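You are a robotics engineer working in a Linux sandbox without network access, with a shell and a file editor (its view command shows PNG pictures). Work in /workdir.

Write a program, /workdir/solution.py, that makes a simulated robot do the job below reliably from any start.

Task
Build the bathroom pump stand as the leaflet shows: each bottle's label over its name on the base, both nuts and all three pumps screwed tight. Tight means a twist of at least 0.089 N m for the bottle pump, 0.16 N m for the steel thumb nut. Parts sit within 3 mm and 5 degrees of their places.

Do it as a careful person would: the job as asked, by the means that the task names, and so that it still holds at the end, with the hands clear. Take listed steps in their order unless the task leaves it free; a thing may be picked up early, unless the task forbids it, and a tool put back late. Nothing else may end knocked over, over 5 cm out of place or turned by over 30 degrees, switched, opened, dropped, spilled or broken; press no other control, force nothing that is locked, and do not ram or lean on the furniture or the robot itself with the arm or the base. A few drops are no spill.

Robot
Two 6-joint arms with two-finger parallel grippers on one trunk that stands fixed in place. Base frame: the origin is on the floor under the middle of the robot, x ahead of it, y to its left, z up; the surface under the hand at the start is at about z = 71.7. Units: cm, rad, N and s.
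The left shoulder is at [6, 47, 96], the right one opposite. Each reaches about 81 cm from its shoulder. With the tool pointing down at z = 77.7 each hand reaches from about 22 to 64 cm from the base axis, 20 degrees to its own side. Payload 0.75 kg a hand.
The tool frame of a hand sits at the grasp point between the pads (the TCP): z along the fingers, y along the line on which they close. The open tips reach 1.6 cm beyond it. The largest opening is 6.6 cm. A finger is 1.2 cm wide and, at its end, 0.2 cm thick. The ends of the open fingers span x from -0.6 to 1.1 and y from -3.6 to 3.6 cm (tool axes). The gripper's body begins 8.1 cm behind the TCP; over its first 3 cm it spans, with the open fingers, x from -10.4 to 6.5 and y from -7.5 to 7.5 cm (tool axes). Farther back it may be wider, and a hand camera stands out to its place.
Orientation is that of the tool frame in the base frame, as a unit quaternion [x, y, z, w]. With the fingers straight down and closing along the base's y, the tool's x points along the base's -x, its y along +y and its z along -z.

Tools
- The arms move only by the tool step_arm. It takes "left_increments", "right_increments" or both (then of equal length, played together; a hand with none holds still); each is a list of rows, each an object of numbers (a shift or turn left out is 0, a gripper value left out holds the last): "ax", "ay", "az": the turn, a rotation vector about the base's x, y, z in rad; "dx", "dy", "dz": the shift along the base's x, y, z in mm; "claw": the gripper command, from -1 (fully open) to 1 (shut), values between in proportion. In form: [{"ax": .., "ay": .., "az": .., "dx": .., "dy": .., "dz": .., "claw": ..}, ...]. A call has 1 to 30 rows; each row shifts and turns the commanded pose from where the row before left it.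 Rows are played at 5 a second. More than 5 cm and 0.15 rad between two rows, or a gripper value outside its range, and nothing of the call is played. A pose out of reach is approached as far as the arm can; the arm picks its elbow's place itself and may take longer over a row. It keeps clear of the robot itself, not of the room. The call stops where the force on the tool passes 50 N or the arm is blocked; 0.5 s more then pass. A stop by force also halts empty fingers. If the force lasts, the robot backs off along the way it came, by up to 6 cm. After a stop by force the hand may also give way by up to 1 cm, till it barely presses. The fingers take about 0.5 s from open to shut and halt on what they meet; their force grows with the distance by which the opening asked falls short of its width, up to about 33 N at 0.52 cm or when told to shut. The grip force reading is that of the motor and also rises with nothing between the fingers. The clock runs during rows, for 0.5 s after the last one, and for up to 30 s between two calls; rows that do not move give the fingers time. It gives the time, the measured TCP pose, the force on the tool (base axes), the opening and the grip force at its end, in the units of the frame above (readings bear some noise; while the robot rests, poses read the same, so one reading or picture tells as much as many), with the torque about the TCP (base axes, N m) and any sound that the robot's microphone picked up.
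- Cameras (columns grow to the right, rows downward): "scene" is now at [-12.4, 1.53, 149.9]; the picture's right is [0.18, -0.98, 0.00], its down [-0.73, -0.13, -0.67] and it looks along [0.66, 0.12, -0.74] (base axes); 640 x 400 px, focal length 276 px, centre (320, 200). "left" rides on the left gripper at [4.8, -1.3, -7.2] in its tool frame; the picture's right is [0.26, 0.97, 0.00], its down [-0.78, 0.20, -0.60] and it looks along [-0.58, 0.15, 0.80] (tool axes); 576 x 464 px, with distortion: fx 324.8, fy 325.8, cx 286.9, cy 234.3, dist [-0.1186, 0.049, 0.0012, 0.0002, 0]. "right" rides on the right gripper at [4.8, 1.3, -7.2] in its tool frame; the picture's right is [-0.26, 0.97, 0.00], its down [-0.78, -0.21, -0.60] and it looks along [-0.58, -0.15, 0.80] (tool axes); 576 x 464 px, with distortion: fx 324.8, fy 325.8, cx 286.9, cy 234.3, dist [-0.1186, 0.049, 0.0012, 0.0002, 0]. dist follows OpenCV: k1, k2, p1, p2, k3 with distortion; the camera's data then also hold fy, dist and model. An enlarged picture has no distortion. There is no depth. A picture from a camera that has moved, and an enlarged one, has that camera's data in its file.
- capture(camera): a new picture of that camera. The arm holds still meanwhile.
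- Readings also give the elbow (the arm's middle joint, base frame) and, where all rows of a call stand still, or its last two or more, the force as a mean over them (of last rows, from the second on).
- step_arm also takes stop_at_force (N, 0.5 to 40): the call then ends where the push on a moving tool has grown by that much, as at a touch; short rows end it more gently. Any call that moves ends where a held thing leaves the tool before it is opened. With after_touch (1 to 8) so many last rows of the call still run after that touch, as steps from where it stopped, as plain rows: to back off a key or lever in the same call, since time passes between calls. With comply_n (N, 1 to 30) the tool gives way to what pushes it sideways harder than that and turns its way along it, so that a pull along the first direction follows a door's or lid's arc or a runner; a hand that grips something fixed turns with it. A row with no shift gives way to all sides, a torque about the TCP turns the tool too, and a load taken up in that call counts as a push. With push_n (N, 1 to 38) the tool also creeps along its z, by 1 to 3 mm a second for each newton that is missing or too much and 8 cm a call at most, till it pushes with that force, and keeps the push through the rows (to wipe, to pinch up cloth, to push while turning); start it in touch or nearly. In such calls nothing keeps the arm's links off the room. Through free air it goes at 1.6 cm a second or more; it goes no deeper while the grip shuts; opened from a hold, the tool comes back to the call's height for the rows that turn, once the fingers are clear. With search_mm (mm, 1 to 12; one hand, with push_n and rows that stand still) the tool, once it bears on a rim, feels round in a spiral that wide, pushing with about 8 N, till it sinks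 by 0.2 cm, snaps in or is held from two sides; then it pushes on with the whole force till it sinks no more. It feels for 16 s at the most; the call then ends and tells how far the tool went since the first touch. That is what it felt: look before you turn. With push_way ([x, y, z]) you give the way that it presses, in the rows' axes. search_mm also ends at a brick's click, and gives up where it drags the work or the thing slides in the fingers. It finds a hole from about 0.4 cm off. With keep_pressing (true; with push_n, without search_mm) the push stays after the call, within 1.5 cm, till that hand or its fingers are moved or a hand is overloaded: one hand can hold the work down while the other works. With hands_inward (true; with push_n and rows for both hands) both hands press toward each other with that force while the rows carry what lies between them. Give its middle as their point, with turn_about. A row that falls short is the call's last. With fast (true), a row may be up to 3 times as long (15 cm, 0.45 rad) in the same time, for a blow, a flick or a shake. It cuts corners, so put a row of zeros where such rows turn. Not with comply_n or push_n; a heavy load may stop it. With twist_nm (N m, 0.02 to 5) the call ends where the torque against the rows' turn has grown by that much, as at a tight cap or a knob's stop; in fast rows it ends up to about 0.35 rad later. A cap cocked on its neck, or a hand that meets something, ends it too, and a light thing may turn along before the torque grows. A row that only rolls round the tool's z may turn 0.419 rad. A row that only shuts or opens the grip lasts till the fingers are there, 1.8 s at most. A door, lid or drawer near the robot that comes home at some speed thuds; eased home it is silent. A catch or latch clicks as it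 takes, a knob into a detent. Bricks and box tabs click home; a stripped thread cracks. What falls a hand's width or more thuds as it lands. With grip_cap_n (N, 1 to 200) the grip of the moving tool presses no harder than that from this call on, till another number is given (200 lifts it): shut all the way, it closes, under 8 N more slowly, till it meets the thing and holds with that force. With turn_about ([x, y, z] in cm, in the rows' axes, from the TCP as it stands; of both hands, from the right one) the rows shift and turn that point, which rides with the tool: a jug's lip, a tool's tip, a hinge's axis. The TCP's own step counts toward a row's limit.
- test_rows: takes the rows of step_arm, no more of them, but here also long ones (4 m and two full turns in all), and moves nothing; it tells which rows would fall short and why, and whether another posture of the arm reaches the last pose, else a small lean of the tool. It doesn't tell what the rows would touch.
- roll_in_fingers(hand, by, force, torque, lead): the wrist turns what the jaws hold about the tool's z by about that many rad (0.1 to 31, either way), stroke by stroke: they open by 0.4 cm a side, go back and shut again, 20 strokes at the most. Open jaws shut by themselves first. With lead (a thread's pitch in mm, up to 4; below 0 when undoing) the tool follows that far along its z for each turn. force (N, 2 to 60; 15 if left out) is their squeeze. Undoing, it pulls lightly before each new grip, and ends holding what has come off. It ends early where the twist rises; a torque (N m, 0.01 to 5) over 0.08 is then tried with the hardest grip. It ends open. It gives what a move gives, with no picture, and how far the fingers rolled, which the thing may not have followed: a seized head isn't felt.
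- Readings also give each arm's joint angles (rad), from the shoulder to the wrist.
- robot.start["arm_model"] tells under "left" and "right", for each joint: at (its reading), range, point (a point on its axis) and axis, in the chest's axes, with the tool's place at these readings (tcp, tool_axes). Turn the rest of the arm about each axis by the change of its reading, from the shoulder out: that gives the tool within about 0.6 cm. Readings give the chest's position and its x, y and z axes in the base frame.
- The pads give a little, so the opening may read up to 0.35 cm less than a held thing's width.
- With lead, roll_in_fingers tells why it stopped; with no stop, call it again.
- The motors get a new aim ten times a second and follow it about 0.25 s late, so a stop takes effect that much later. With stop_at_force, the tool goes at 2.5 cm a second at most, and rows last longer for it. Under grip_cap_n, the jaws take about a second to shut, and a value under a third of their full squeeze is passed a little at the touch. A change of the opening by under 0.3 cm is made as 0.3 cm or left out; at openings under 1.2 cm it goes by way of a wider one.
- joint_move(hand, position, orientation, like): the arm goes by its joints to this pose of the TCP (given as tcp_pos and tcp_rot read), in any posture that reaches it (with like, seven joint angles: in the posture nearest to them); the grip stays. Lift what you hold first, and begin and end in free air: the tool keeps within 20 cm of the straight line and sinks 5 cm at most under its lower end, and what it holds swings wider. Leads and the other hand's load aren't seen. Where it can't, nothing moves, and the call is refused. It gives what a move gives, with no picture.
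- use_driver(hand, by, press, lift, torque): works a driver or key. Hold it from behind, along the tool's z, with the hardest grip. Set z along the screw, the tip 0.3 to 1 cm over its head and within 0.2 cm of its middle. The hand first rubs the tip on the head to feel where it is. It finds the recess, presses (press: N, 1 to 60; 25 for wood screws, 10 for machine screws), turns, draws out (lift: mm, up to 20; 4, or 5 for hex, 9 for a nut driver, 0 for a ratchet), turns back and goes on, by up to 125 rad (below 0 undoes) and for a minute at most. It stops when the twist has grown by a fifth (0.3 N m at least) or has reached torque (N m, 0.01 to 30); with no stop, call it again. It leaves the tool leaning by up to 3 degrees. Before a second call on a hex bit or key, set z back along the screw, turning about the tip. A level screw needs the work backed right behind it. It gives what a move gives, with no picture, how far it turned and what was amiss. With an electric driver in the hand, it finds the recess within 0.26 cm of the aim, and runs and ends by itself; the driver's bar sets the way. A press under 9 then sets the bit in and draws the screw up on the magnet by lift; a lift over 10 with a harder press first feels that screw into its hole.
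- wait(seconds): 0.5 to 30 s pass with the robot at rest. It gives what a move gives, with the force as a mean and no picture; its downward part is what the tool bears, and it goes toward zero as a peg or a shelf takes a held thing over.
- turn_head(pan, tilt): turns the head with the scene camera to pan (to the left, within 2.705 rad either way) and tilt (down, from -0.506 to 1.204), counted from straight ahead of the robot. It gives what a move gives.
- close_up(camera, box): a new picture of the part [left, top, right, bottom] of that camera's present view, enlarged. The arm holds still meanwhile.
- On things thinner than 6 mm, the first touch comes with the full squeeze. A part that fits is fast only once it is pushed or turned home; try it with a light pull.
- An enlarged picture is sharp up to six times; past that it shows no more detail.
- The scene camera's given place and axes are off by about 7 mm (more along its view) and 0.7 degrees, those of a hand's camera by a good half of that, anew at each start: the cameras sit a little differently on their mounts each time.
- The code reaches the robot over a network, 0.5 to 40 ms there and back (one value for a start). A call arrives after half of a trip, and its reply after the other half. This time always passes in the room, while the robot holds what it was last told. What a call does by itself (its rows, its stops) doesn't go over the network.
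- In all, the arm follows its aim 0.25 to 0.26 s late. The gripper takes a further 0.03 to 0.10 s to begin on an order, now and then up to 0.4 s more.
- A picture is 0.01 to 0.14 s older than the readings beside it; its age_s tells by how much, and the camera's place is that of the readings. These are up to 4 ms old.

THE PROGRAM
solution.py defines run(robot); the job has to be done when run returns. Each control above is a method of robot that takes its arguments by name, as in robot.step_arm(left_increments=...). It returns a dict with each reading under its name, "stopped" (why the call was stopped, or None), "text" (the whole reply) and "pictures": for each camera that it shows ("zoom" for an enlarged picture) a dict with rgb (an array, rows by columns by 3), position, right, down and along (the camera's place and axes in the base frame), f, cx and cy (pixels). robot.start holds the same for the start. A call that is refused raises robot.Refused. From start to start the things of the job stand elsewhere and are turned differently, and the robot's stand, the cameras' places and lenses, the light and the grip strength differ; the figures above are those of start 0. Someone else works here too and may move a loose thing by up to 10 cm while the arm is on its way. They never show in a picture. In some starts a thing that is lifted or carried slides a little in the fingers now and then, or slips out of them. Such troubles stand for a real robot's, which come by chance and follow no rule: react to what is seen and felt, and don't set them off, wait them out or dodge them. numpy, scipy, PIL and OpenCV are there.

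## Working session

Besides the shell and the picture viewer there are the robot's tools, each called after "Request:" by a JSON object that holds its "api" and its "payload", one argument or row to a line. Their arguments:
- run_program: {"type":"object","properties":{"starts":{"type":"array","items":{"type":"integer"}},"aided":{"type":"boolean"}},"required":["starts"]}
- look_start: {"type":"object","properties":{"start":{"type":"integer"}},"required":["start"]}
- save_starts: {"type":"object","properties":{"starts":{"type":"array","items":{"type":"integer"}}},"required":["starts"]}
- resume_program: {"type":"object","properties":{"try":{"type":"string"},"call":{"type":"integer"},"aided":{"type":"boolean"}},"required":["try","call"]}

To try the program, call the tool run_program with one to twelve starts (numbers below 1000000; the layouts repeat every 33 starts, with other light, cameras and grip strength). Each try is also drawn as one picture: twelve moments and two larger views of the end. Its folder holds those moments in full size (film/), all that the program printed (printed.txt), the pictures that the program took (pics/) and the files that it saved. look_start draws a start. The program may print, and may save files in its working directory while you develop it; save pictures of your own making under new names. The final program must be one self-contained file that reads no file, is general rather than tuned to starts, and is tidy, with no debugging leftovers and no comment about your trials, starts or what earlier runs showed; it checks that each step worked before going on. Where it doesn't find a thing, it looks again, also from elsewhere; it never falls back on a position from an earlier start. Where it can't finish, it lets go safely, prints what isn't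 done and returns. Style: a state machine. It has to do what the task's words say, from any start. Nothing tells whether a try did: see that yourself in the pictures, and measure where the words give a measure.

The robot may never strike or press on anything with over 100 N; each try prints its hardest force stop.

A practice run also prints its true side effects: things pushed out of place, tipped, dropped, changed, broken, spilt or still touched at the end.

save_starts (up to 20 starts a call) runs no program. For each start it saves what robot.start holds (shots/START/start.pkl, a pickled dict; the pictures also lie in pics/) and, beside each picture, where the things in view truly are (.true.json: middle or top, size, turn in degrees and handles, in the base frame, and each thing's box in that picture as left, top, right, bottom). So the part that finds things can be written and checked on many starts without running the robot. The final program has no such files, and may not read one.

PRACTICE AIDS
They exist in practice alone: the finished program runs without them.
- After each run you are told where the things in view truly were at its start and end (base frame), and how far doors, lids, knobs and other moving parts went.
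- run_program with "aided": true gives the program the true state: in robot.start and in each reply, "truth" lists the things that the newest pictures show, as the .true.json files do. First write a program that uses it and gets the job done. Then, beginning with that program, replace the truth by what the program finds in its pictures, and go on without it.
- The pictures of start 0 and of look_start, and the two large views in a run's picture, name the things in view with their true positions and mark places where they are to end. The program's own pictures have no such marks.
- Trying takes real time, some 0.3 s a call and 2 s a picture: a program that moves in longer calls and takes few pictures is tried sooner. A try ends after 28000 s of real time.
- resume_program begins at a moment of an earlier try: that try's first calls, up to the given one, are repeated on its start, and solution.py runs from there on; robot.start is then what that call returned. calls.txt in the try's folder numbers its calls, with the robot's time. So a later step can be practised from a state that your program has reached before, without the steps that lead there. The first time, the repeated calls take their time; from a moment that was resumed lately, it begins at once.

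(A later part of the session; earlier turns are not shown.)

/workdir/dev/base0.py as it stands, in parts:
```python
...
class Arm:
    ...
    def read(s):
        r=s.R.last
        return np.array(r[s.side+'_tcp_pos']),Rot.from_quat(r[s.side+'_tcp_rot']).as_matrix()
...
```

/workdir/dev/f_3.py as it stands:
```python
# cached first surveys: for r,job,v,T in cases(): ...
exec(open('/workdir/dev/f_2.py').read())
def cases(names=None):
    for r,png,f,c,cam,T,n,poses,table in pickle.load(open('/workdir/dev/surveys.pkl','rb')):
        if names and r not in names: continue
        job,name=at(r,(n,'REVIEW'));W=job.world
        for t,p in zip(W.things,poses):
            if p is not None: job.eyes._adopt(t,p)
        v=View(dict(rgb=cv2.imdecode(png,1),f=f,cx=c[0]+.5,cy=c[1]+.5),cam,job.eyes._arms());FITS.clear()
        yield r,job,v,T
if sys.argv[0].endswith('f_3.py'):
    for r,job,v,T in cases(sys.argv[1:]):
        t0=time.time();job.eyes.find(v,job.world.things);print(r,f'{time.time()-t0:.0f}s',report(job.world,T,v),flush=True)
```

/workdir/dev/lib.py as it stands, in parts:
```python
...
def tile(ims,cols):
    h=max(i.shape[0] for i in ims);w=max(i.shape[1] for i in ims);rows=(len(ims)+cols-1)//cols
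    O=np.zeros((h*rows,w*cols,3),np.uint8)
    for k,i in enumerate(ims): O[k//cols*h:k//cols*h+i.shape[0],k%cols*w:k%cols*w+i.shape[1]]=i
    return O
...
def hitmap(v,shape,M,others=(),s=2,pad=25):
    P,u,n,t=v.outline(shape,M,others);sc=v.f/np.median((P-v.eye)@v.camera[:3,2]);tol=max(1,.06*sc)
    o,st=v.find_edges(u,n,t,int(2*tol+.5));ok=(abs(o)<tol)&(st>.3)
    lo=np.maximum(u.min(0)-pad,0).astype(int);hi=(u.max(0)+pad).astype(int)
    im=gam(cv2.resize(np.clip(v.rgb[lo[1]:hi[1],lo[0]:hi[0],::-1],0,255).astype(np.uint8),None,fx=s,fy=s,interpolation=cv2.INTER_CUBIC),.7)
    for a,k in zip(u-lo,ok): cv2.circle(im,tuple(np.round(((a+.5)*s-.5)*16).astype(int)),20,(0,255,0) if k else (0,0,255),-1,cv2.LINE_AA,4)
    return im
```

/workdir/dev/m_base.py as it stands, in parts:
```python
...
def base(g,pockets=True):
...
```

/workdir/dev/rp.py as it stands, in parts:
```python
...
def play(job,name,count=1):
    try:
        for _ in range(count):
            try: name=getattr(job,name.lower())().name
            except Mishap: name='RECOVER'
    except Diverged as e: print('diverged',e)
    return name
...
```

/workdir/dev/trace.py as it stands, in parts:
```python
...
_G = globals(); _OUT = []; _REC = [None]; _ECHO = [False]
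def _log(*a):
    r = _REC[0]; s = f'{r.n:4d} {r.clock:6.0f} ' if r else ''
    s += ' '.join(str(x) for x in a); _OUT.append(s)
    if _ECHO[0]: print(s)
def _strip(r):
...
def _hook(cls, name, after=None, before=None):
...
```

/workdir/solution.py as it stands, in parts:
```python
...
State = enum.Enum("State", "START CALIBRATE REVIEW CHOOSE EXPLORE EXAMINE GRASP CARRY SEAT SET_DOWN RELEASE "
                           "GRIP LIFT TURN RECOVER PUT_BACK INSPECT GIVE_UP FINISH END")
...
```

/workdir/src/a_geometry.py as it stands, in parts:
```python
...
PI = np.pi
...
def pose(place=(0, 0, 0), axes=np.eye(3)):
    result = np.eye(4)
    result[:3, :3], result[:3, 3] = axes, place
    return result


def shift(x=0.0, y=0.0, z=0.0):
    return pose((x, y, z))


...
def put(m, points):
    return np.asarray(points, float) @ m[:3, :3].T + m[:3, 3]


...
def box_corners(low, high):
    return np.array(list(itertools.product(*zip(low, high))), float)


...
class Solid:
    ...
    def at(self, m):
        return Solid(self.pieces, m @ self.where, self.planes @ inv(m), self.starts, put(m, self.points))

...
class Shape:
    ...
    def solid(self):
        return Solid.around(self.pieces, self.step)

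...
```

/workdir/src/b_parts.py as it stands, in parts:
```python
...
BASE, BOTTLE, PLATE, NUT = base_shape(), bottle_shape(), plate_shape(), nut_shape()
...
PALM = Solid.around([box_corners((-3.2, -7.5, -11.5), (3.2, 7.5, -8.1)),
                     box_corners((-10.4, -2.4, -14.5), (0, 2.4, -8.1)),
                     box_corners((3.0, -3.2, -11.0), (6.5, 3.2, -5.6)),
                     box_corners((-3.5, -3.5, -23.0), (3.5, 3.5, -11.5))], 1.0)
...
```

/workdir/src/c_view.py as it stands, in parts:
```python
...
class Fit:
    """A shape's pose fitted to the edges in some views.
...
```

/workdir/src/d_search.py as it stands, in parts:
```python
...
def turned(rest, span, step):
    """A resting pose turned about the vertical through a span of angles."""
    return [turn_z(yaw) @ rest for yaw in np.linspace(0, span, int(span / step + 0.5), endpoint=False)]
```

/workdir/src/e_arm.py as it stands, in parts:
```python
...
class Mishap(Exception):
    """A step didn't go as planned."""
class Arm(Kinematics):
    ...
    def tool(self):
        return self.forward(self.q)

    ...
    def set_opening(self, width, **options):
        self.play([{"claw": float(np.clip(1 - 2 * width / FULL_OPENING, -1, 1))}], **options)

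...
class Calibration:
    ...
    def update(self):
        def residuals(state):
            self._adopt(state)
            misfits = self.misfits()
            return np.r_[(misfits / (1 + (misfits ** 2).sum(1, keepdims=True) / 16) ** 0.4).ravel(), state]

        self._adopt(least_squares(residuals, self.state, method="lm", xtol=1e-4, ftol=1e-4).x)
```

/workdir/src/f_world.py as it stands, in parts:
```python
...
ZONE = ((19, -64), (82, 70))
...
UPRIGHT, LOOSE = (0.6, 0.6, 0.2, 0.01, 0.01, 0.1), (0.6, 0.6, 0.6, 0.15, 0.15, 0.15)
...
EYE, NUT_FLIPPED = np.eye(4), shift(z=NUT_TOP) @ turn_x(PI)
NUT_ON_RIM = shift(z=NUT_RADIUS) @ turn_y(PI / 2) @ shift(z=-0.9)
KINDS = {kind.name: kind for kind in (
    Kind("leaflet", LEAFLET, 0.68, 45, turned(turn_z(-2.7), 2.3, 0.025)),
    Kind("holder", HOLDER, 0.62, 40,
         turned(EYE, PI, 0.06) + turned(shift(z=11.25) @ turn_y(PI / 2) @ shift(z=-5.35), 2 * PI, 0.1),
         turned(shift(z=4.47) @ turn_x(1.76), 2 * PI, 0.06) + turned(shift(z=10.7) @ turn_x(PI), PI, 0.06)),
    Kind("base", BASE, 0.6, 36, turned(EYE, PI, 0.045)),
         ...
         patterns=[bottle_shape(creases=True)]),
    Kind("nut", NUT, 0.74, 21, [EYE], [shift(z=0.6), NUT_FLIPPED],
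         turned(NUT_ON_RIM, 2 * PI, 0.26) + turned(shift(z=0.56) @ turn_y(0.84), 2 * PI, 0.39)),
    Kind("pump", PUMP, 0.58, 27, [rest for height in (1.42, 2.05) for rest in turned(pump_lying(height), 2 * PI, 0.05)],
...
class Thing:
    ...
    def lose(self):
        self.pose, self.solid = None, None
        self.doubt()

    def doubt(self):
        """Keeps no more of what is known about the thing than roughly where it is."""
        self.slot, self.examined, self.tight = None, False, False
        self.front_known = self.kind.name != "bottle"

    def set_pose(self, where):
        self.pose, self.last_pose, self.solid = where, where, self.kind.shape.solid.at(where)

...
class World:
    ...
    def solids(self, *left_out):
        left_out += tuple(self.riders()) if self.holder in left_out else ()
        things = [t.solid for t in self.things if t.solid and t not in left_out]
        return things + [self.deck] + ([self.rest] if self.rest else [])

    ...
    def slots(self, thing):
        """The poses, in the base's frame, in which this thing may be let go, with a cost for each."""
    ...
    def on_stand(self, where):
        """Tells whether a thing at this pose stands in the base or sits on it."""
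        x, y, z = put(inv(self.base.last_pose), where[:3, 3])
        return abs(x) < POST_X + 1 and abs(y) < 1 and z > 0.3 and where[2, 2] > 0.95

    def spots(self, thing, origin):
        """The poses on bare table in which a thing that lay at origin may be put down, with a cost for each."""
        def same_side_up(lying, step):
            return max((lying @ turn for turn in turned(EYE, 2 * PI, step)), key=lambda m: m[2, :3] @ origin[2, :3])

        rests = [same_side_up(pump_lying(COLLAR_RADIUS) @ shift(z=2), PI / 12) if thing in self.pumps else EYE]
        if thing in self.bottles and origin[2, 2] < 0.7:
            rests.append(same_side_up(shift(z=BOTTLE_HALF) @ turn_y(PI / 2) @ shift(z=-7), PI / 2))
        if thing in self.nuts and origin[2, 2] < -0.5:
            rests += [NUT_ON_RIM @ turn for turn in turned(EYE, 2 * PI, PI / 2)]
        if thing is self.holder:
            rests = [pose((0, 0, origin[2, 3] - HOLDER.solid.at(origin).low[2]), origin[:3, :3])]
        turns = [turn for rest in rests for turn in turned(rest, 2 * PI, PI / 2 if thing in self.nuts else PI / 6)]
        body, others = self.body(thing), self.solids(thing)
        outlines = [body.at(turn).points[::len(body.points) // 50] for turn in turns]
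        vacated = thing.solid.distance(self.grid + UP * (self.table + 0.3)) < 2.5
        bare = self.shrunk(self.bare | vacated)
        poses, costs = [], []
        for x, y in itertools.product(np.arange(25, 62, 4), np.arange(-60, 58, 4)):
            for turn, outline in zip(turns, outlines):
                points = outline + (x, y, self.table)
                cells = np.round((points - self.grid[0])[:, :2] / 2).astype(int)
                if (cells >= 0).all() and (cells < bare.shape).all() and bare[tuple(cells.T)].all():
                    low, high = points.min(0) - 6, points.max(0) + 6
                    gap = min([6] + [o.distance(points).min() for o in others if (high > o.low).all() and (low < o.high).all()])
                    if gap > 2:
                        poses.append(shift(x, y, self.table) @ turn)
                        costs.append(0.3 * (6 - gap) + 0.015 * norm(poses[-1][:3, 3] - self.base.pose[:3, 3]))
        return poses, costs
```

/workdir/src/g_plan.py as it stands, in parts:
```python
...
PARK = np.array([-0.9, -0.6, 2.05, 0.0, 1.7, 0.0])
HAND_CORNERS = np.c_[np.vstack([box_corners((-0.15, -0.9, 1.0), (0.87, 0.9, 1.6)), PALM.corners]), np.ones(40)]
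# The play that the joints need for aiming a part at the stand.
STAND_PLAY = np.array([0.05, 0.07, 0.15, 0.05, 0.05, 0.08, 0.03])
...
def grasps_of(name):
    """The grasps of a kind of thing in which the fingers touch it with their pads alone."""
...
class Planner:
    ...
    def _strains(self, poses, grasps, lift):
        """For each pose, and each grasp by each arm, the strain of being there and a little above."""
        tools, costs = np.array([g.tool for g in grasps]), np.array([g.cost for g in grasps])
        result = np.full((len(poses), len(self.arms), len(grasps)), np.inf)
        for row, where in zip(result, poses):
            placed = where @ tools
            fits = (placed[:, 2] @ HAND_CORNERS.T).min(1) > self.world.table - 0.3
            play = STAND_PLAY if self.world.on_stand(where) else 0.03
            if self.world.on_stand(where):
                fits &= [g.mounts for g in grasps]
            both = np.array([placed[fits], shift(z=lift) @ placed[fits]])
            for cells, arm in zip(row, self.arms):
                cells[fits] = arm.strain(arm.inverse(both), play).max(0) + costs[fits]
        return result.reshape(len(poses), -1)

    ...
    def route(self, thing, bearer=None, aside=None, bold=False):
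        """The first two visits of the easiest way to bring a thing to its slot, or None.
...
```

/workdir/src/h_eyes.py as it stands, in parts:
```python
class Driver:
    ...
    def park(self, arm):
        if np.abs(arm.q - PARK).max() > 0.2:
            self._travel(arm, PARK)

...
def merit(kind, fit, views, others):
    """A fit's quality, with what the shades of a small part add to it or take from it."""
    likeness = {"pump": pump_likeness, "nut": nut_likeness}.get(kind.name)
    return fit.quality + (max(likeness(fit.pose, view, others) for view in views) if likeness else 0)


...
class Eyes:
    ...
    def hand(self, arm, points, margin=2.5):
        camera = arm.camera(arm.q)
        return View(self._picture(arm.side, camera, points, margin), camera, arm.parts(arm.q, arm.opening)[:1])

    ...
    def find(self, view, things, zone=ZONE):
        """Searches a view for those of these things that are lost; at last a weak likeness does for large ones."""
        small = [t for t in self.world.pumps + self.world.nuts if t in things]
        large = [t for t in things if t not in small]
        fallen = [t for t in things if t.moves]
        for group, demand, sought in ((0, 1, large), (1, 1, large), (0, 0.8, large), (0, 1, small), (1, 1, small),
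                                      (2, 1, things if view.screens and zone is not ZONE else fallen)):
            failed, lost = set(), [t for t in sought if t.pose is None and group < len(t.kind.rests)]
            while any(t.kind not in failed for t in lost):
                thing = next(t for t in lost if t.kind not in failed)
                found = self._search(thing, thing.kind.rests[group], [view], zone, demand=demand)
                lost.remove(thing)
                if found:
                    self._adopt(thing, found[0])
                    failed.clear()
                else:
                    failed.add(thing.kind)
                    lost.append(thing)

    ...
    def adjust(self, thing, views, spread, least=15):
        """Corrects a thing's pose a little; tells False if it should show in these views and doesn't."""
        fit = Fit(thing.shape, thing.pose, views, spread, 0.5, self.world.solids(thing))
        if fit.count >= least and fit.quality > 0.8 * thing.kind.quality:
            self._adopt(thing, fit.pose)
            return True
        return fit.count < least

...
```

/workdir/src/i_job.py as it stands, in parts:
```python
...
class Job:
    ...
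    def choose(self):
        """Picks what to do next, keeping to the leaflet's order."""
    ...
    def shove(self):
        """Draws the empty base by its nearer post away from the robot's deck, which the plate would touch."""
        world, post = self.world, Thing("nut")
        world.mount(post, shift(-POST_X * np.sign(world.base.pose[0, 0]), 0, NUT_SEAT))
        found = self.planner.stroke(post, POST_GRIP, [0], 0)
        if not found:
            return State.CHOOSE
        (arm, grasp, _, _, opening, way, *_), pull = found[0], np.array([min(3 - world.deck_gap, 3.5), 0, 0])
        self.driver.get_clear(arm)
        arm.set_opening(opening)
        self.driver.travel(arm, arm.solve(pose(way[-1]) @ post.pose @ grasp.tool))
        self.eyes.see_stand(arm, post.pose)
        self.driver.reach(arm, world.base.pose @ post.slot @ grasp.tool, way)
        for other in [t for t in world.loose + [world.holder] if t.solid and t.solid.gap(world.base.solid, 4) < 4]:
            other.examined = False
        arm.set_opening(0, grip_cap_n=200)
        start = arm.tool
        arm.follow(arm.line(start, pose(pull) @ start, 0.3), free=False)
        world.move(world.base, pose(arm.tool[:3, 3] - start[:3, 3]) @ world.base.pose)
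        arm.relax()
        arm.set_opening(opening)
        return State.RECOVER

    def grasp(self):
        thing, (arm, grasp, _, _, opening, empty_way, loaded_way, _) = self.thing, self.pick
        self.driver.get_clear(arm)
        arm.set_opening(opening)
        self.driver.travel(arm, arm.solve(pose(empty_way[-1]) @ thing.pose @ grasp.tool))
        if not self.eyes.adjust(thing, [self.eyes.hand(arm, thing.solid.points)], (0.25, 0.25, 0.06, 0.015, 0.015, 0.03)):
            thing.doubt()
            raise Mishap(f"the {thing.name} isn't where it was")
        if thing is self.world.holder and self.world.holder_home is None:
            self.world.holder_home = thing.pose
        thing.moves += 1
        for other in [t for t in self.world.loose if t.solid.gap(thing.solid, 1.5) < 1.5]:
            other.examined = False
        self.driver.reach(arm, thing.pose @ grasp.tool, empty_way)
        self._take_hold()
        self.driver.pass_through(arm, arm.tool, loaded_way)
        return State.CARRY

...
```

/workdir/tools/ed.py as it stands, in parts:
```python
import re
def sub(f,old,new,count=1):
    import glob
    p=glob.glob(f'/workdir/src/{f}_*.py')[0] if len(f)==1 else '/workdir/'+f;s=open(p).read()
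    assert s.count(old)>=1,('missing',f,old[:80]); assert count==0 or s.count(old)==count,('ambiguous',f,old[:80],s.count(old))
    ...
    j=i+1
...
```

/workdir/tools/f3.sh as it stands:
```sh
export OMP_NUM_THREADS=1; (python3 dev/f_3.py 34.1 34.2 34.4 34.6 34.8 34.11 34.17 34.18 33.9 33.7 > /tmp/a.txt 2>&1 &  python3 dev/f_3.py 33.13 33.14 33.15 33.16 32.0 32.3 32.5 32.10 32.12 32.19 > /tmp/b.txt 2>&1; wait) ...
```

```bash
cd /workdir && cat > /tmp/e.py <<'E'
exec(open('/workdir/tools/ed.py').read())
sub('h','''        fallen = [t for t in things if t.moves]
''','''        fallen = [t for t in things if t.moves or np.mean(t.unexplored) < 0.7]
''')
sub('h','''(2, 1, things if view.screens and zone is not ZONE else fallen)):''','''(2, 1, fallen)):''')
sub('i','''        arm.set_opening(opening)
        return State.RECOVER
''','''        arm.set_opening(opening)
        self.driver.park(arm)
        world.base.lose()
        return State.REVIEW
''')
sub('i','''        if not self.eyes.adjust(thing, [self.eyes.hand(arm, thing.solid.points)], (0.25, 0.25, 0.06, 0.015, 0.015, 0.03)):
            thing.doubt()
            raise Mishap(f"the {thing.name} isn't where it was")
''','''        if not self.eyes.adjust(thing, [self.eyes.hand(arm, thing.solid.points)], (0.25, 0.25, 0.06, 0.015, 0.015, 0.03)):
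            self.tries[State.GRASP, thing] += 1
            if self.tries[State.GRASP, thing] % 3:
                thing.doubt()
                raise Mishap(f"the {thing.name} isn't where it was")
''')
E
python3 /tmp/e.py; sh tools/f3.sh | cut -c1-200; cat > /tmp/a.py <<'E'
exec(open('/workdir/dev/f_4.py').read())
job,name=at('37.12',(445,'REVIEW'));_ECHO[0]=True;_G['_dump']=lambda j:0;play(job,name,4)
E
python3 /tmp/a.py | cut -c1-200
```

```text
34.1 5s MISS nut [29.6, -20.6, 71.7]
34.2 8s 
34.4 4s 
34.6 5s 
34.8 8s MISS pump [52.0, -49.7, 74.1]
34.11 7s MISS pump [70.1, -34.0, 74.2]
34.17 7s nut0.76; MISS pump [58.4, -26.3, 73.5]; MISS pump [47.8, 3.7, 72.7]
34.18 7s MISS nut [70.9, -28.4, 72.0]; MISS pump [62.3, -18.4, 73.6]; MISS pump [69.3, -20.9, 72.5]
33.9 8s nut0.79; nut0.79; MISS pump [58.2, -32.1, 72.8]
33.7 4s nut0.69
33.13 8s nut0.78; MISS nut [22.6, 1.4, 73.1]; MISS pump [50.2, -17.5, 74.7]
33.14 12s nut0.76; MISS pump [39.7, -25.1, 74.0]
33.15 8s MISS pump [55.3, -24.9, 72.6]
33.16 9s MISS nut [61.2, -21.8, 73.0]; MISS pump [60.1, -14.2, 73.8]
32.0 7s MISS pump [57.9, -25.5, 74.0]; MISS pump [56.2, -11.7, 73.1]
32.3 4s pump0.59
32.5 4s 
32.10 7s MISS pump [62.9, -34.6, 72.6]
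32.12 8s MISS pump [32.6, -57.6, 73.2]
32.19 4s 
 445      0 REVIEW nut0
 453      0   fit<new>  q0.71 n677 d[-0.00 -0.00 0.00|-0.0 0.0 -0.0] 
 453      0  find leaflet(63,-24) holder(28,-39) base(37,5) nut0? pump0(36,-18) pump1(26,-18) pump2(35,-56) 
 453      0   fit<new> LEAFLET q1.00 n60 d[-0.07 0.00 0.04|-0.2 0.2 -0.2] 
 453      0   fit<new>  q0.49 n97 d[-0.13 -0.16 -0.00|0.1 -0.4 -1.8] 
 453      0   fit<new>  q0.50 n92 d[-0.15 -0.17 0.00|-0.0 0.3 2.4] 
 453      0   fit<new>  q0.57 n49 d[0.18 0.31 -0.01|-0.1 0.1 0.3] 
 454      0   fit<new> NUT q0.16 n68 d[-0.04 0.05 -0.07|-0.2 0.1 -0.0] 
 454      0  fit_mounted nut0 None TRUE z12.5 y104 t0 
 454      0   fit<new> NUT q0.57 n68 d[0.06 -0.33 0.01|0.0 0.0 -0.0] 
 454      0   fit<new> NUT q0.46 n68 d[-0.04 -0.04 -0.00|-0.0 0.0 -0.0] 
 454      0   fit<new> NUT q0.29 n52 d[0.02 -0.13 0.01|-0.0 -0.0 -0.0] 
 454      0   fit<new> NUT q0.32 n57 d[0.12 0.17 -0.01|-0.0 -0.0 0.0] 
 454      0   fit<new> NUT q0.30 n53 d[0.04 -0.23 -0.01|0.0 0.0 0.0] 
 454      0   fit<new> NUT q0.38 n61 d[-0.08 -0.13 -0.01|-0.0 -0.0 0.0] 
 454      0   fit<new> NUT q0.33 n52 d[-0.09 -0.04 -0.01|0.0 0.0 -0.0] 
 454      0   fit<new> NUT q0.35 n46 d[-0.32 -0.08 -0.02|-0.0 -0.0 -0.0] 
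 454      0   fit<new> NUT q0.81 n68 d[-0.15 0.19 -0.00|-0.0 -0.1 -0.0] 
 454      0   fit<new> NUT q0.38 n68 d[-0.02 0.08 -0.00|-0.0 -0.0 0.0] 
 454      0   fit<new> NUT q0.50 n68 d[0.09 -0.19 0.01|0.0 0.0 -0.0] 
 454      0   fit<new> NUT q0.24 n68 d[0.04 -0.02 0.00|0.0 0.0 -0.0] 
 454      0   fit<new> NUT q0.22 n68 d[-0.06 -0.00 -0.01|0.0 0.0 -0.0] 
 454      0   fit<new> NUT q0.46 n68 d[-0.02 -0.03 -0.00|-0.0 0.0 0.0] 
 454      0   fit<new> NUT q0.43 n68 d[-0.01 -0.02 0.00|-0.0 -0.0 -0.0] 
 454      0   fit<new> NUT q0.43 n68 d[-0.01 -0.02 -0.00|-0.0 -0.0 0.0] 
 454      0   fit<new> NUT q0.40 n68 d[-0.01 -0.00 -0.00|-0.0 0.0 0.0] 
 454      0   fit<new> NUT q0.51 n55 d[-0.07 -0.13 -0.01|0.0 -0.0 0.0] 
 454      0   fit<new> NUT q0.44 n57 d[-0.13 0.05 -0.02|0.0 -0.0 0.0] 
 454      0   fit<new> NUT q0.29 n55 d[-0.11 0.05 -0.01|-0.0 0.0 -0.0] 
 454      0   fit<new> NUT q0.35 n60 d[0.06 -0.03 0.01|-0.0 0.0 -0.0] 
 454      0   fit<new> NUT q0.51 n55 d[-0.02 -0.01 -0.00|0.0 -0.0 0.0] 
 454      0   fit<new> NUT q0.47 n55 d[-0.05 -0.01 -0.01|0.0 -0.0 0.0] 
 454      0   fit<new> NUT q0.59 n27 d[0.02 -0.04 0.00|0.0 -0.0 0.0] 
 454      0   fit<new> NUT q0.45 n56 d[-0.00 0.01 -0.00|0.0 0.0 0.0] 
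 454      0   fit<new> NUT q0.35 n46 d[0.32 0.00 0.02|-0.0 0.0 -0.0] 
 454      0   fit<new> NUT q0.35 n46 d[-0.34 -0.00 -0.02|-0.0 -0.0 -0.0] 
 454      0   fit<new> NUT q0.35 n46 d[-0.00 0.35 -0.00|-0.0 -0.0 -0.0] 
 454      0   fit<new> NUT q0.35 n46 d[-0.01 -0.35 0.00|-0.0 0.0 -0.0] 
 454      0   fit<new> NUT q0.45 n47 d[-0.00 0.00 0.00|-0.0 -0.0 -0.0] 
 454      0   fit<new> NUT q0.35 n46 d[-0.00 -0.00 0.00|-0.0 0.0 -0.0] 
 454      0   fit<new> NUT q0.45 n44 d[0.00 -0.01 0.00|-0.0 -0.0 0.0] 
 454      0   fit<new> NUT q0.35 n62 d[-0.01 0.00 -0.00|-0.0 0.0 -0.0] 
 454      0   fit<new> NUT q0.33 n60 d[0.13 0.21 -0.01|-0.0 -0.0 0.0] 
 454      0   fit<new> NUT q0.40 n52 d[-0.12 -0.22 0.01|0.0 0.0 -0.0] 
 454      0   fit<new> NUT q0.38 n48 d[0.09 0.19 -0.01|-0.0 0.0 -0.0] 
 454      0   fit<new> NUT q0.40 n57 d[-0.01 0.18 -0.02|0.0 0.0 -0.0] 
 454      0   fit<new> NUT q0.38 n52 d[-0.01 0.02 -0.00|-0.0 0.0 0.0] 
 454      0   fit<new> NUT q0.40 n53 d[-0.01 0.02 0.00|-0.0 0.0 -0.0] 
 454      0   fit<new> NUT q0.40 n47 d[0.02 -0.08 0.01|-0.0 0.0 -0.0] 
 454      0   fit<new> NUT q0.33 n58 d[0.03 -0.07 0.01|-0.0 0.0 -0.0] 
 454      0   fit<new> NUT q0.32 n60 d[0.06 0.11 0.00|-0.0 0.0 0.0] 
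 454      0   fit<new> NUT q0.52 n48 d[0.26 -0.20 0.02|-0.0 0.0 0.0] 
 454      0   fit<new> NUT q0.44 n39 d[0.03 -0.02 0.00|-0.0 -0.0 0.0] 
 454      0   fit<new> NUT q0.45 n56 d[-0.02 -0.07 -0.00|0.0 -0.0 -0.0] 
 454      0   fit<new> NUT q0.54 n52 d[0.02 0.03 -0.00|-0.0 0.0 0.0] 
 454      0   fit<new> NUT q0.48 n50 d[0.02 0.01 -0.00|-0.0 0.0 0.0] 
 454      0   fit<new> NUT q0.50 n48 d[0.02 0.00 -0.00|-0.0 0.0 0.0] 
 454      0   fit<new> NUT q0.53 n59 d[-0.05 0.01 -0.01|-0.0 0.0 0.0] 
 454      0   fit<new> NUT q0.25 n52 d[0.02 0.10 -0.01|-0.0 0.0 -0.0] 
 454      0   fit<new> NUT q0.25 n52 d[-0.10 -0.14 0.00|0.0 -0.0 0.0] 
 454      0   fit<new> NUT q0.38 n52 d[0.08 0.00 0.01|-0.0 0.0 0.0] 
 454      0   fit<new> NUT q0.33 n52 d[-0.08 -0.01 -0.01|-0.0 -0.0 -0.0] 
 454      0   fit<new> NUT q0.35 n52 d[-0.01 0.01 0.00|-0.0 0.0 0.0] 
 454      0   fit<new> NUT q0.33 n52 d[-0.01 0.01 0.00|-0.0 0.0 -0.0] 
 454      0   fit<new> NUT q0.33 n46 d[0.01 0.02 -0.00|-0.0 0.0 0.0] 
 454      0   fit<new> NUT q0.39 n59 d[-0.01 0.00 0.00|-0.0 0.0 0.0] 
 454      0   fit<new> NUT q0.22 n55 d[-0.05 -0.09 -0.01|-0.0 -0.0 -0.0] 
 454      0   fit<new> NUT q0.38 n45 d[0.21 -0.08 0.02|0.0 0.0 -0.0] 
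 454      0   fit<new> NUT q0.42 n43 d[0.12 0.17 0.02|0.0 -0.0 -0.0] 
 454      0   fit<new> NUT q0.26 n46 d[-0.03 -0.29 -0.01|-0.0 -0.0 0.0] 
 454      0   fit<new> NUT q0.36 n45 d[0.07 -0.05 0.00|-0.0 0.0 0.0] 
 454      0   fit<new> NUT q0.33 n43 d[0.09 -0.10 0.00|0.0 0.0 -0.0] 
 454      0   fit<new> NUT q0.37 n43 d[0.12 -0.10 0.01|-0.0 0.0 0.0] 
 454      0   fit<new> NUT q0.32 n53 d[0.08 -0.12 0.01|0.0 -0.0 -0.0] 
 454      0   fit<new> NUT q0.84 n68 d[0.29 0.06 0.03|-0.0 -0.0 -0.0] 
 454      0   fit<new> NUT q0.56 n80 d[0.16 -0.14 0.02|-0.0 -0.0 -0.0] 
 454      0   fit<new> NUT q0.28 n68 d[-0.14 -0.15 -0.01|0.0 -0.0 -0.0] 
 454      0   fit<new> NUT q0.40 n52 d[-0.06 0.20 -0.00|-0.0 -0.0 -0.0] 
 454      0   fit<new> NUT q0.48 n62 d[-0.09 -0.20 -0.00|0.0 0.0 0.0] 
 454      0   fit<new> NUT q0.34 n67 d[-0.18 0.08 -0.01|-0.0 -0.0 -0.0] 
 454      0   fit<new> NUT q0.57 n47 d[-0.28 0.34 -0.03|0.0 -0.0 -0.0] 
 454      0   fit<new> NUT q0.24 n68 d[-0.13 -0.07 -0.00|0.0 -0.0 0.0] 
 454      0   fit<new> NUT q0.55 n80 d[0.33 0.01 0.02|-0.0 -0.0 -0.0] 
 454      0   fit<new> NUT q0.37 n79 d[0.01 -0.15 0.01|-0.0 0.0 -0.0] 
 454      0   fit<new> NUT q0.33 n80 d[0.12 -0.12 0.02|-0.0 0.0 -0.0] 
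 454      0   fit<new> NUT q0.35 n80 d[-0.09 -0.04 -0.00|0.0 -0.0 0.0] 
 454      0   fit<new> NUT q0.52 n79 d[0.01 -0.00 0.00|-0.0 -0.0 0.0] 
 454      0   fit<new> NUT q0.58 n79 d[0.00 0.00 0.00|-0.0 -0.0 -0.0] 
 454      0   fit<new> NUT q0.57 n80 d[-0.01 0.00 0.00|-0.0 -0.0 0.0] 
 454      0   fit<new> NUT q0.57 n80 d[0.01 -0.00 -0.00|-0.0 -0.0 -0.0] 
 454      0   fit<new> NUT q0.52 n46 d[0.25 0.04 0.02|0.0 -0.0 0.0] 
 454      0   fit<new> NUT q0.57 n47 d[-0.33 0.00 -0.02|0.0 -0.0 0.0] 
 454      0   fit<new> NUT q0.32 n37 d[-0.11 -0.05 -0.01|0.0 0.0 0.0] 
 454      0   fit<new> NUT q0.31 n45 d[0.15 -0.02 0.01|-0.0 -0.0 -0.0] 
 454      0   fit<new> NUT q0.61 n49 d[-0.01 0.02 -0.00|0.0 -0.0 0.0] 
 454      0   fit<new> NUT q0.55 n47 d[-0.08 0.02 -0.01|0.0 -0.0 -0.0] 
 454      0   fit<new> NUT q0.66 n32 d[-0.07 0.03 -0.01|0.0 -0.0 0.0] 
 454      0   fit<new> NUT q0.56 n52 d[-0.01 0.01 0.00|0.0 -0.0 0.0] 
 454      0   fit<new> NUT q0.31 n61 d[-0.12 0.05 -0.01|0.0 -0.0 -0.0] 
 454      0   fit<new> NUT q0.34 n67 d[0.04 0.14 -0.00|-0.0 0.0 0.0] 
 454      0   fit<new> NUT q0.50 n60 d[0.02 0.26 -0.01|-0.0 -0.0 0.0] 
 454      0   fit<new> NUT q0.38 n64 d[-0.06 -0.25 0.00|-0.0 -0.0 -0.0] 
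 454      0   fit<new> NUT q0.43 n63 d[-0.02 0.02 0.00|-0.0 -0.0 -0.0] 
 454      0   fit<new> NUT q0.48 n62 d[-0.01 -0.00 -0.00|-0.0 -0.0 0.0] 
 454      0   fit<new> NUT q0.49 n61 d[0.01 -0.01 0.00|0.0 0.0 0.0] 
 454      0   fit<new> NUT q0.50 n64 d[0.00 -0.02 -0.00|0.0 0.0 0.0] 
 454      0   fit<new> NUT q0.46 n54 d[0.31 0.01 0.02|-0.0 0.0 -0.0] 
 454      0   fit<new> NUT q0.48 n52 d[0.08 0.06 0.01|-0.0 0.0 -0.0] 
 454      0   fit<new> NUT q0.42 n50 d[-0.11 0.24 -0.01|-0.0 0.0 -0.0] 
 454      0   fit<new> NUT q0.29 n55 d[0.01 -0.12 0.01|0.0 0.0 -0.0] 
 454      0   fit<new> NUT q0.45 n51 d[-0.01 -0.02 0.01|-0.0 0.0 0.0] 
 454      0   fit<new> NUT q0.41 n51 d[-0.04 -0.03 0.00|-0.0 0.0 -0.0] 
 454      0   fit<new> NUT q0.45 n44 d[-0.01 -0.01 0.01|0.0 0.0 -0.0] 
 454      0   fit<new> NUT q0.45 n58 d[0.02 -0.01 0.00|0.0 0.0 -0.0] 
 454      0   fit<new> NUT q0.27 n66 d[-0.10 -0.02 -0.01|-0.0 -0.0 0.0] 
 454      0   fit<new> NUT q0.32 n66 d[0.13 -0.09 0.01|-0.0 -0.0 0.0] 
 454      0   fit<new> NUT q0.37 n67 d[0.08 0.13 -0.00|0.0 -0.0 0.0] 
 454      0   fit<new> NUT q0.43 n61 d[-0.17 0.10 -0.01|-0.0 0.0 -0.0] 
 454      0   fit<new> NUT q0.48 n61 d[-0.02 0.01 0.00|-0.0 -0.0 0.0] 
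 454      0   fit<new> NUT q0.42 n62 d[-0.02 0.00 0.00|-0.0 0.0 -0.0] 
 454      0   fit<new> NUT q0.46 n46 d[0.01 0.04 -0.00|0.0 0.0 -0.0] 
 454      0   fit<new> NUT q0.41 n64 d[-0.00 0.01 -0.00|-0.0 0.0 -0.0] 
 454      0   fit<new> NUT q0.34 n68 d[0.11 -0.08 0.01|-0.0 0.0 -0.0] 
 454      0   fit<new> NUT q0.24 n58 d[-0.01 -0.14 -0.01|0.0 0.0 0.0] 
 454      0   fit<new> NUT q0.46 n57 d[0.20 -0.07 0.01|0.0 0.0 0.0] 
 454      0   fit<new> NUT q0.31 n58 d[0.09 -0.04 0.00|0.0 -0.0 -0.0] 
 454      0   fit<new> NUT q0.48 n56 d[0.08 0.01 0.01|0.0 -0.0 -0.0] 
 454      0   fit<new> NUT q0.47 n58 d[0.06 -0.00 0.01|0.0 -0.0 -0.0] 
 454      0   fit<new> NUT q0.47 n55 d[0.05 0.00 0.00|0.0 0.0 0.0] 
 454      0   fit<new> NUT q0.43 n58 d[0.05 -0.01 0.00|0.0 -0.0 -0.0] 
 454      0   fit<new> NUT q0.21 n68 d[-0.08 -0.14 0.01|0.0 -0.0 0.0] 
 454      0   fit<new> NUT q0.25 n68 d[0.02 0.00 -0.00|0.0 0.0 0.0] 
 454      0   fit<new> NUT q0.34 n65 d[0.00 -0.29 0.02|0.0 -0.0 -0.0] 
 454      0   fit<new> NUT q0.24 n68 d[-0.05 0.17 -0.02|0.0 -0.0 0.0] 
 454      0   fit<new> NUT q0.36 n64 d[-0.00 -0.06 0.01|-0.0 -0.0 -0.0] 
 454      0   fit<new> NUT q0.30 n64 d[-0.01 0.01 -0.00|-0.0 -0.0 -0.0] 
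 454      0   fit<new> NUT q0.29 n56 d[-0.01 0.05 -0.00|0.0 -0.0 0.0] 
 454      0   fit<new> NUT q0.35 n68 d[-0.00 0.01 -0.01|0.0 -0.0 0.0] 
 454      0   fit<new> NUT q0.67 n67 d[-0.03 0.20 -0.00|5.9 10.2 6.6] 
 454      0   fit<new> NUT q0.62 n84 d[0.08 -0.00 0.06|0.4 10.8 -0.5] 
 454      0   fit<new> NUT q0.58 n74 d[-0.15 0.10 -0.07|4.2 11.0 -4.5] 
 454      0   fit<new> NUT q0.42 n69 d[-0.07 0.09 -0.04|2.3 4.5 -2.6] 
 454      0   fit<new> NUT q0.69 n77 d[0.01 0.11 0.03|0.4 9.9 -0.5] 
 454      0   fit<new> NUT q0.28 n75 d[0.05 -0.10 0.04|1.0 -4.5 -1.1] 
 454      0   fit<new> NUT q0.27 n70 d[-0.06 -0.00 -0.02|-2.1 2.5 2.4] 
 454      0   fit<new> NUT q0.37 n75 d[-0.06 -0.16 -0.04|-3.8 -1.6 4.2] 
 454      0   fit<new> NUT q0.66 n67 d[0.24 0.08 0.15|0.5 0.5 1.2] 
 454      0   fit<new> NUT q0.43 n67 d[0.14 -0.15 0.10|-2.1 -5.1 0.2] 
 454      0   fit<new> NUT q0.67 n67 d[0.04 0.37 -0.06|0.6 0.9 1.2] 
 454      0   fit<new> NUT q0.44 n68 d[0.03 0.03 -0.02|-0.3 0.1 -1.4] 
 454      0   fit<new> NUT q0.44 n68 d[-0.02 -0.08 -0.03|-0.9 -1.2 2.2] 
 454      0   fit<new> NUT q0.46 n68 d[0.06 0.11 0.02|-0.3 0.2 -1.4] 
 454      0   fit<new> NUT q0.68 n68 d[-0.03 0.06 0.01|0.9 1.1 1.6] 
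 454      0   fit<new> NUT q0.66 n68 d[0.02 0.03 -0.01|0.5 0.4 1.5] 
 454      0   fit<new> NUT q0.63 n68 d[0.23 0.05 0.17|-0.8 0.6 1.2] 
 454      0   fit<new> NUT q0.70 n71 d[-0.25 0.05 -0.15|0.3 1.8 -0.4] 
 454      0   fit<new> NUT q0.63 n97 d[0.04 -0.03 -0.02|1.0 2.2 -1.5] 
 454      0   fit<new> NUT q0.66 n91 d[-0.02 0.04 -0.05|-3.1 1.1 5.0] 
 454      0   fit<new> NUT q0.24 n72 d[0.11 -0.03 0.06|-1.8 -0.8 1.7] 
 454      0   fit<new> NUT q0.34 n71 d[-0.08 0.08 -0.04|0.9 -0.2 -1.1] 
 454      0   fit<new> NUT q0.65 n93 d[0.02 0.07 0.00|-0.5 1.5 0.8] 
 454      0   fit<new> NUT q0.65 n91 d[-0.01 0.06 0.00|-0.6 1.5 1.0] 
 454      0   fit<new> NUT q0.57 n94 d[0.26 -0.03 0.16|0.0 0.8 -0.1] 
 454      0   fit<new> NUT q0.27 n94 d[0.10 -0.05 0.07|-3.4 0.5 5.6] 
 454      0   fit<new> NUT q0.54 n94 d[-0.01 0.04 0.01|0.5 0.9 -0.8] 
 454      0   fit<new> NUT q0.53 n94 d[-0.00 0.11 0.02|-0.3 0.5 0.5] 
 454      0   fit<new> NUT q0.31 n70 d[0.02 0.03 0.01|-0.7 0.7 1.6] 
 454      0   fit<new> NUT q0.25 n72 d[-0.02 -0.12 -0.02|1.2 -1.9 -0.2] 
 454      0   fit<new> NUT q0.55 n94 d[0.00 -0.02 0.01|0.1 0.8 -0.1] 
 454      0   fit<new> NUT q0.57 n94 d[-0.01 0.02 0.01|-0.0 0.7 0.0] 
 454      0   fit<new> NUT q0.29 n95 d[-0.12 -0.02 -0.10|-0.9 1.2 1.7] 
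 454      0   fit<new> NUT q0.80 n96 d[-0.18 0.08 -0.15|2.7 2.1 -4.0] 
 454      0   fit<new> NUT q0.32 n68 d[0.04 -0.05 0.02|-1.1 0.1 1.5] 
 454      0   fit<new> NUT q0.61 n94 d[-0.15 -0.00 -0.06|-2.2 6.7 3.6] 
 454      0   fit<new> NUT q0.44 n96 d[-0.04 -0.02 -0.03|1.5 1.5 -2.5] 
 454      0   fit<new> NUT q0.57 n96 d[-0.03 0.14 0.04|0.3 0.5 -0.4] 
 454      0   fit<new> NUT q0.50 n76 d[-0.15 -0.11 -0.10|0.8 4.1 2.0] 
 454      0   fit<new> NUT q0.55 n94 d[0.03 0.05 0.02|1.3 1.0 -2.8] 
 454      0   fit<new> NUT q0.58 n96 d[0.00 -0.03 0.02|-0.4 0.5 0.7] 
 454      0   fit<new> NUT q0.60 n96 d[-0.02 -0.03 0.03|-0.5 0.5 0.8] 
 454      0   fit<new> NUT q0.33 n75 d[-0.08 0.01 -0.05|0.2 -0.6 -0.1] 
 454      0   fit<new> NUT q0.28 n75 d[-0.10 0.03 -0.04|-0.4 -0.8 0.5] 
 454      0   fit<new> NUT q0.32 n73 d[-0.11 0.01 -0.06|1.8 -2.4 -1.5] 
 454      0   fit<new> NUT q0.32 n71 d[-0.06 -0.10 -0.05|-0.5 2.9 0.0] 
 454      0   fit<new> NUT q0.32 n73 d[0.11 0.25 0.09|0.0 -1.4 -0.6] 
 454      0   fit<new> NUT q0.35 n75 d[0.01 -0.12 -0.01|-2.3 3.9 -0.5] 
 454      0   fit<new> NUT q0.45 n75 d[0.04 -0.06 0.02|-2.3 -0.2 2.5] 
 454      0   fit<new> NUT q0.44 n75 d[-0.01 0.01 0.02|-0.4 0.1 0.4] 
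 454      0   fit<new> NUT q0.31 n75 d[-0.06 -0.20 -0.05|-2.2 4.0 2.3] 
 454      0   fit<new> NUT q0.48 n69 d[0.00 -0.12 -0.02|2.0 10.8 -1.6] 
 454      0   fit<new> NUT q0.47 n92 d[-0.11 0.02 -0.06|0.8 5.4 -0.4] 
 454      0   fit<new> NUT q0.53 n85 d[-0.01 0.02 0.01|-0.6 5.0 1.5] 
 454      0   fit<new> NUT q0.47 n74 d[0.01 0.06 -0.00|0.6 7.3 5.1] 
 454      0   fit<new> NUT q0.35 n72 d[-0.01 0.04 0.01|1.9 1.7 -3.3] 
 454      0   fit<new> NUT q0.54 n81 d[-0.00 0.04 0.00|-1.1 4.4 2.1] 
 454      0   fit<new> NUT q0.47 n96 d[-0.01 0.04 0.01|-0.3 1.0 0.6] 
 454      0   fit<new> NUT q0.41 n69 d[-0.02 0.34 -0.01|1.8 1.2 -2.2] 
 454      0   fit<new> NUT q0.44 n85 d[-0.14 -0.06 -0.08|-0.2 8.0 0.2] 
 454      0   fit<new> NUT q0.51 n69 d[0.08 -0.10 0.05|1.1 2.3 -1.4] 
 454      0   fit<new> NUT q0.46 n69 d[-0.01 -0.10 0.00|1.7 2.2 -2.4] 
 454      0   fit<new> NUT q0.31 n75 d[0.11 0.16 0.07|-0.7 -0.3 0.6] 
 454      0   fit<new> NUT q0.19 n73 d[0.02 -0.09 0.02|-0.2 -1.6 1.3] 
 454      0   fit<new> NUT q0.42 n69 d[0.01 -0.14 0.00|1.3 1.1 -1.8] 
 454      0   fit<new> NUT q0.43 n70 d[0.01 -0.13 0.00|1.1 0.5 -1.5] 
 454      0  find leaflet(63,-24) holder(28,-39) base(37,5) nut0? pump0(36,-18) pump1(26,-18) pump2(35,-56) 
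 454      0 CHOOSE nut0
 454      0 EXPLORE nut0
 454      0 RECOVER nut0
```

```bash
cd /workdir && sed -i 's/    if _ECHO\[0\]: print(s)/    if _ECHO[0] and "fit<new>" not in s: print(s)/' dev/trace.py; cat > /tmp/a.py <<'E'
exec(open('/workdir/dev/f_4.py').read())
job,name=at('37.12',(445,'REVIEW'));_G['_dump']=lambda j:0;play(job,name,1);v0=job.eyes.overview
job,name=at('37.12',(454,'EXAMINE'));FITS.clear();_ECHO[0]=True;play(job,name,1);_ECHO[0]=False
t=job.thing;views=FITS[0][3];K=t.kind;o=job.world.solids(t);ims=[]
for vs in (views,[v0]):
  for g in (t.pose,t.pose@NUT_FLIPPED):
    f=Fit(NUT,g,vs,UPRIGHT,.4,o);print(round(g[2,2]),round(f.quality,2),f.count,round(merit(K,f,vs,o),2),f.pose[:3,3]);ims.append(hitmap(vs[0],NUT,f.pose,o,2 if vs is views else 6,12))
cv2.imwrite('v/a.png',tile(ims,4))
t0=time.time();_ECHO[0]=True;job.choose();print(time.time()-t0)
E
python3 /tmp/a.py | cut -c1-200 | tail -12
```

```text
 458    466  find leaflet(63,-24) holder(28,-39) base(37,5) nut0(45,-25) pump0(36,-18) pump1(26,-18) pump2(35,-56) 
 458    466  examine nut0 (45.49,-24.76,73.07 y-69.5 t179.9) ERR[ 0.19  0.04 -0.03] y-134 t180 w0.00 frontTrue 
-1 0.92 159 1.08 [ 45.49 -24.76  72.99]
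1 0.47 132 0.53 [ 45.5  -24.8   71.83]
-1 0.48 80 0.33 [ 45.45 -24.64  73.06]
1 0.34 68 0.19 [ 45.53 -24.8   71.67]
 458    466 CHOOSE nut0
 458    466  route nut0 None cpu4
 458    466  blockers nut0: [] 
 458    466  route nut0 bold None cpu5
 458    466  blockers nut0: [] 
10.070067882537842
```

View /workdir/v/a.png

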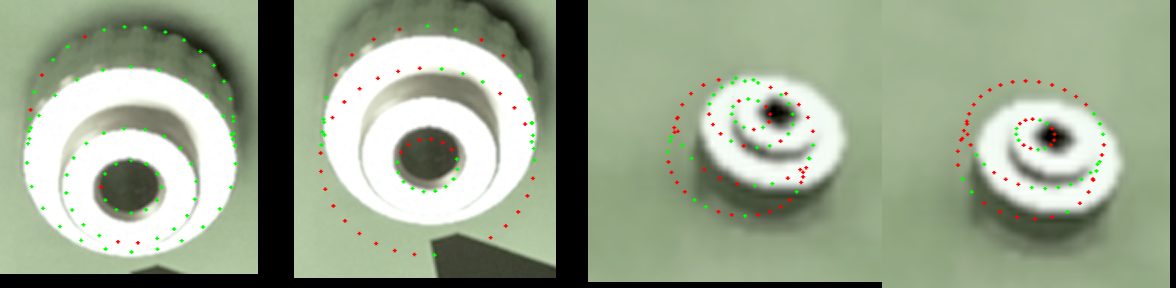

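```bash
cd /workdir && cat > /tmp/a.py <<'E'
exec(open('/workdir/dev/f_4.py').read())
job,name=at('37.12',(445,'REVIEW'));_G['_dump']=lambda j:0;FITS.clear();play(job,name,1);v0=job.eyes.overview
K=KINDS['nut']
L=sorted([(round(merit(K,f,v,o),2),round(f.quality,2),round(f.pose[2,2],1),put(f.pose,(0,0,.7)).round(1)) for f,s,g,v,o in FITS if s is NUT and v[0] is v0],key=lambda x:-x[0])
for l in L[:6]: print(*l)
job,name=at('37.12',(454,'EXAMINE'));FITS.clear();play(job,name,1)
t=job.thing;o=job.world.solids(t)
for g in (t.pose,t.pose@NUT_FLIPPED):
    f=Fit(NUT,shift(.1,-.45)@g,[v0],UPRIGHT,.4,o);print(round(g[2,2]),round(f.quality,2),f.count,round(merit(K,f,[v0],o),2),f.pose[:3,3])
print(why(job,t));P,W=job.planner,job.world;G=grasps_of('nut');print(len(G),collections.Counter(round(np.degrees(np.arccos(-g.tool[2,2]))) for g in G))
S,c=W.spots(t,t.pose);print(len(S),collections.Counter(round(s[2,2]) for s in S))
st=P._strains(S,G,3.0);lean=np.array([round(np.degrees(np.arccos(-g.tool[2,2]))) for g in G]*2);rim=np.array([abs(s[2,2])<.5 for s in S])
for l in sorted(set(lean)): print(l,np.isfinite(st[rim][:,lean==l]).sum(),np.isfinite(st[~rim][:,lean==l]).sum())
k=np.flatnonzero(rim)[np.isfinite(st[rim]).sum(1).argmax()];t.set_pose(S[k]);print(why(job,t))
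E
python3 /tmp/a.py | cut -c1-200 | tail -32
```

```text
0.72 0.84 1.0 [ 44.5 -24.7  73.1]
0.7 0.8 0.5 [30.8  9.6 72.4]
0.69 0.81 1.0 [ 45.  -24.9  72.5]
0.65 0.57 1.0 [ 45.5 -25.1  72.5]
0.6 0.59 1.0 [50.8  9.7 72.1]
0.6 0.7 0.5 [30.1  5.7 72.6]
-1 0.82 80 0.99 [ 45.43 -25.12  73.07]
1 0.57 68 0.65 [ 45.54 -25.17  71.66]
({'ok': 32, 'p:leaflet': 9, 'p:pump': 5, 'a:holder': 1, 'p:table': 2}, (-0.15, 'p', 'table'))
240 Counter({55: 48, 40: 48, 20: 48, 0: 24, 180: 24, 145: 24, 130: 24})
2463 Counter({0: 2023, 1: 440})
0 0 9100
20 0 15776
40 2960 14028
55 18783 4628
130 7868 0
145 900 0
180 0 0
({'p:deck': 26, 'p:plate': 3}, (-0.83, 'p', 'deck'))
```

```bash
cd /workdir && cat > /tmp/e.py <<'E'
exec(open('/workdir/tools/ed.py').read())
sub('f','''[EYE], [shift(z=0.6), NUT_FLIPPED],
         turned(NUT_ON_RIM, 2 * PI, 0.26) + turned(''','''[EYE], [shift(z=0.6)], [NUT_FLIPPED],
         turned(NUT_ON_RIM, 2 * PI, 0.26), turned(''')
sub('f','''[NUT_ON_RIM @ turn for turn in turned(EYE, 2 * PI, PI / 2)]''','''[NUT_ON_RIM @ turn for turn in turned(EYE, 2 * PI, PI / 6)]''')
sub('h','''        for group, demand, sought in ((0, 1, large), (1, 1, large), (0, 0.8, large), (0, 1, small), (1, 1, small),
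                                      (2, 1, fallen)):
''','''        for group, demand, sought in ((0, 1, large), (1, 1, large), (0, 0.8, large), (0, 1, small), (1, 1, small),
                                      (2, 1, fallen), (3, 1, fallen), (4, 1, fallen)):
''')
sub('g','''HAND_CORNERS = np.c_[np.vstack([box_corners((-0.15, -0.9, 1.0), (0.87, 0.9, 1.6)), PALM.corners]), np.ones(40)]
''','''TIP_CORNERS = np.c_[box_corners((-0.15, -0.65, 1.0), (0.87, 0.65, 1.6)), np.ones(8)]
PALM_CORNERS = np.c_[PALM.corners, np.ones(32)]
''')
sub('g','''        tools, costs = np.array([g.tool for g in grasps]), np.array([g.cost for g in grasps])
''','''        tools, widths, costs, mounts = (np.array(column) for column in zip(*grasps))
''')
sub('g','''            fits = (placed[:, 2] @ HAND_CORNERS.T).min(1) > self.world.table - 0.3
            play = STAND_PLAY if self.world.on_stand(where) else 0.03
            if self.world.on_stand(where):
                fits &= [g.mounts for g in grasps]
''','''            tips = (placed[:, 2] @ TIP_CORNERS.T).min(1) - np.abs(placed[:, 2, 1]) * widths / 2
            fits = np.minimum(tips, (placed[:, 2] @ PALM_CORNERS.T).min(1) - 0.6) > self.world.table - 0.1
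            play = STAND_PLAY if self.world.on_stand(where) else 0.03
            if self.world.on_stand(where):
                fits &= mounts
''')
E
python3 /tmp/e.py; cat > /tmp/a.py <<'E'
exec(open('/workdir/dev/f_4.py').read())
_G['_dump']=lambda j:0
job,name=at('37.12',(454,'EXAMINE'));FITS.clear();play(job,name,1);t=job.thing
C=collections.Counter()
_hook(Planner,'visit',lambda r,m,s,arm,thing,g,where,*a,**k:C.update([(round(where[2,2]),round(np.degrees(np.arccos(-g.tool[2,2]))),round(abs((where@g.tool)[2,1]),1),bool(r))]))
_ECHO[0]=True;job.planner.route(t);print(C)
E
python3 /tmp/a.py | cut -c1-600 | tail -32
```

```text
 458    466  route nut0 None 
Counter({(-1, 145, np.float64(0.0), True): 1})
```

```bash
cd /workdir && cat >> /tmp/a.py <<'E'
P,W=job.planner,job.world;G=grasps_of('nut');lean=np.array([round(np.degrees(np.arccos(-g.tool[2,2]))) for g in G]*2)
S,c=W.spots(t,t.pose);rim=np.array([abs(s[2,2])<.5 for s in S]);st=np.isfinite(P._strains(S,G,3.0));s0=np.isfinite(P._strains([t.pose],G,.8))[0];s2=np.isfinite(P._strains([W.base.pose@s for s in W.slots(t)[0]],G,2.6)).any(0)
sg=np.array([np.sign(round(g.tool[2,0],2)) for g in G]*2)
for l in sorted(set(lean*np.where(sg==0,1,sg))): m=lean*np.where(sg==0,1,sg)==l;print(l,s0[m].sum(),st[rim][:,m].sum(),st[~rim][:,m].sum(),s2[m].sum())
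E
python3 /tmp/a.py | cut -c1-600 | tail -32
```

```text
 458    466  route nut0 None 
Counter({(-1, 145, np.float64(0.0), True): 1})
-145.0 10 0 0 0
-130.0 0 3729 0 0
-55.0 0 13621 0 48
-40.0 0 0 6232 48
-20.0 0 0 7572 24
0.0 0 0 9100 24
20.0 0 0 8204 24
40.0 0 3104 7796 48
55.0 0 10841 0 48
130.0 0 4461 0 0
145.0 10 0 0 0
180.0 22 0 0 0
```

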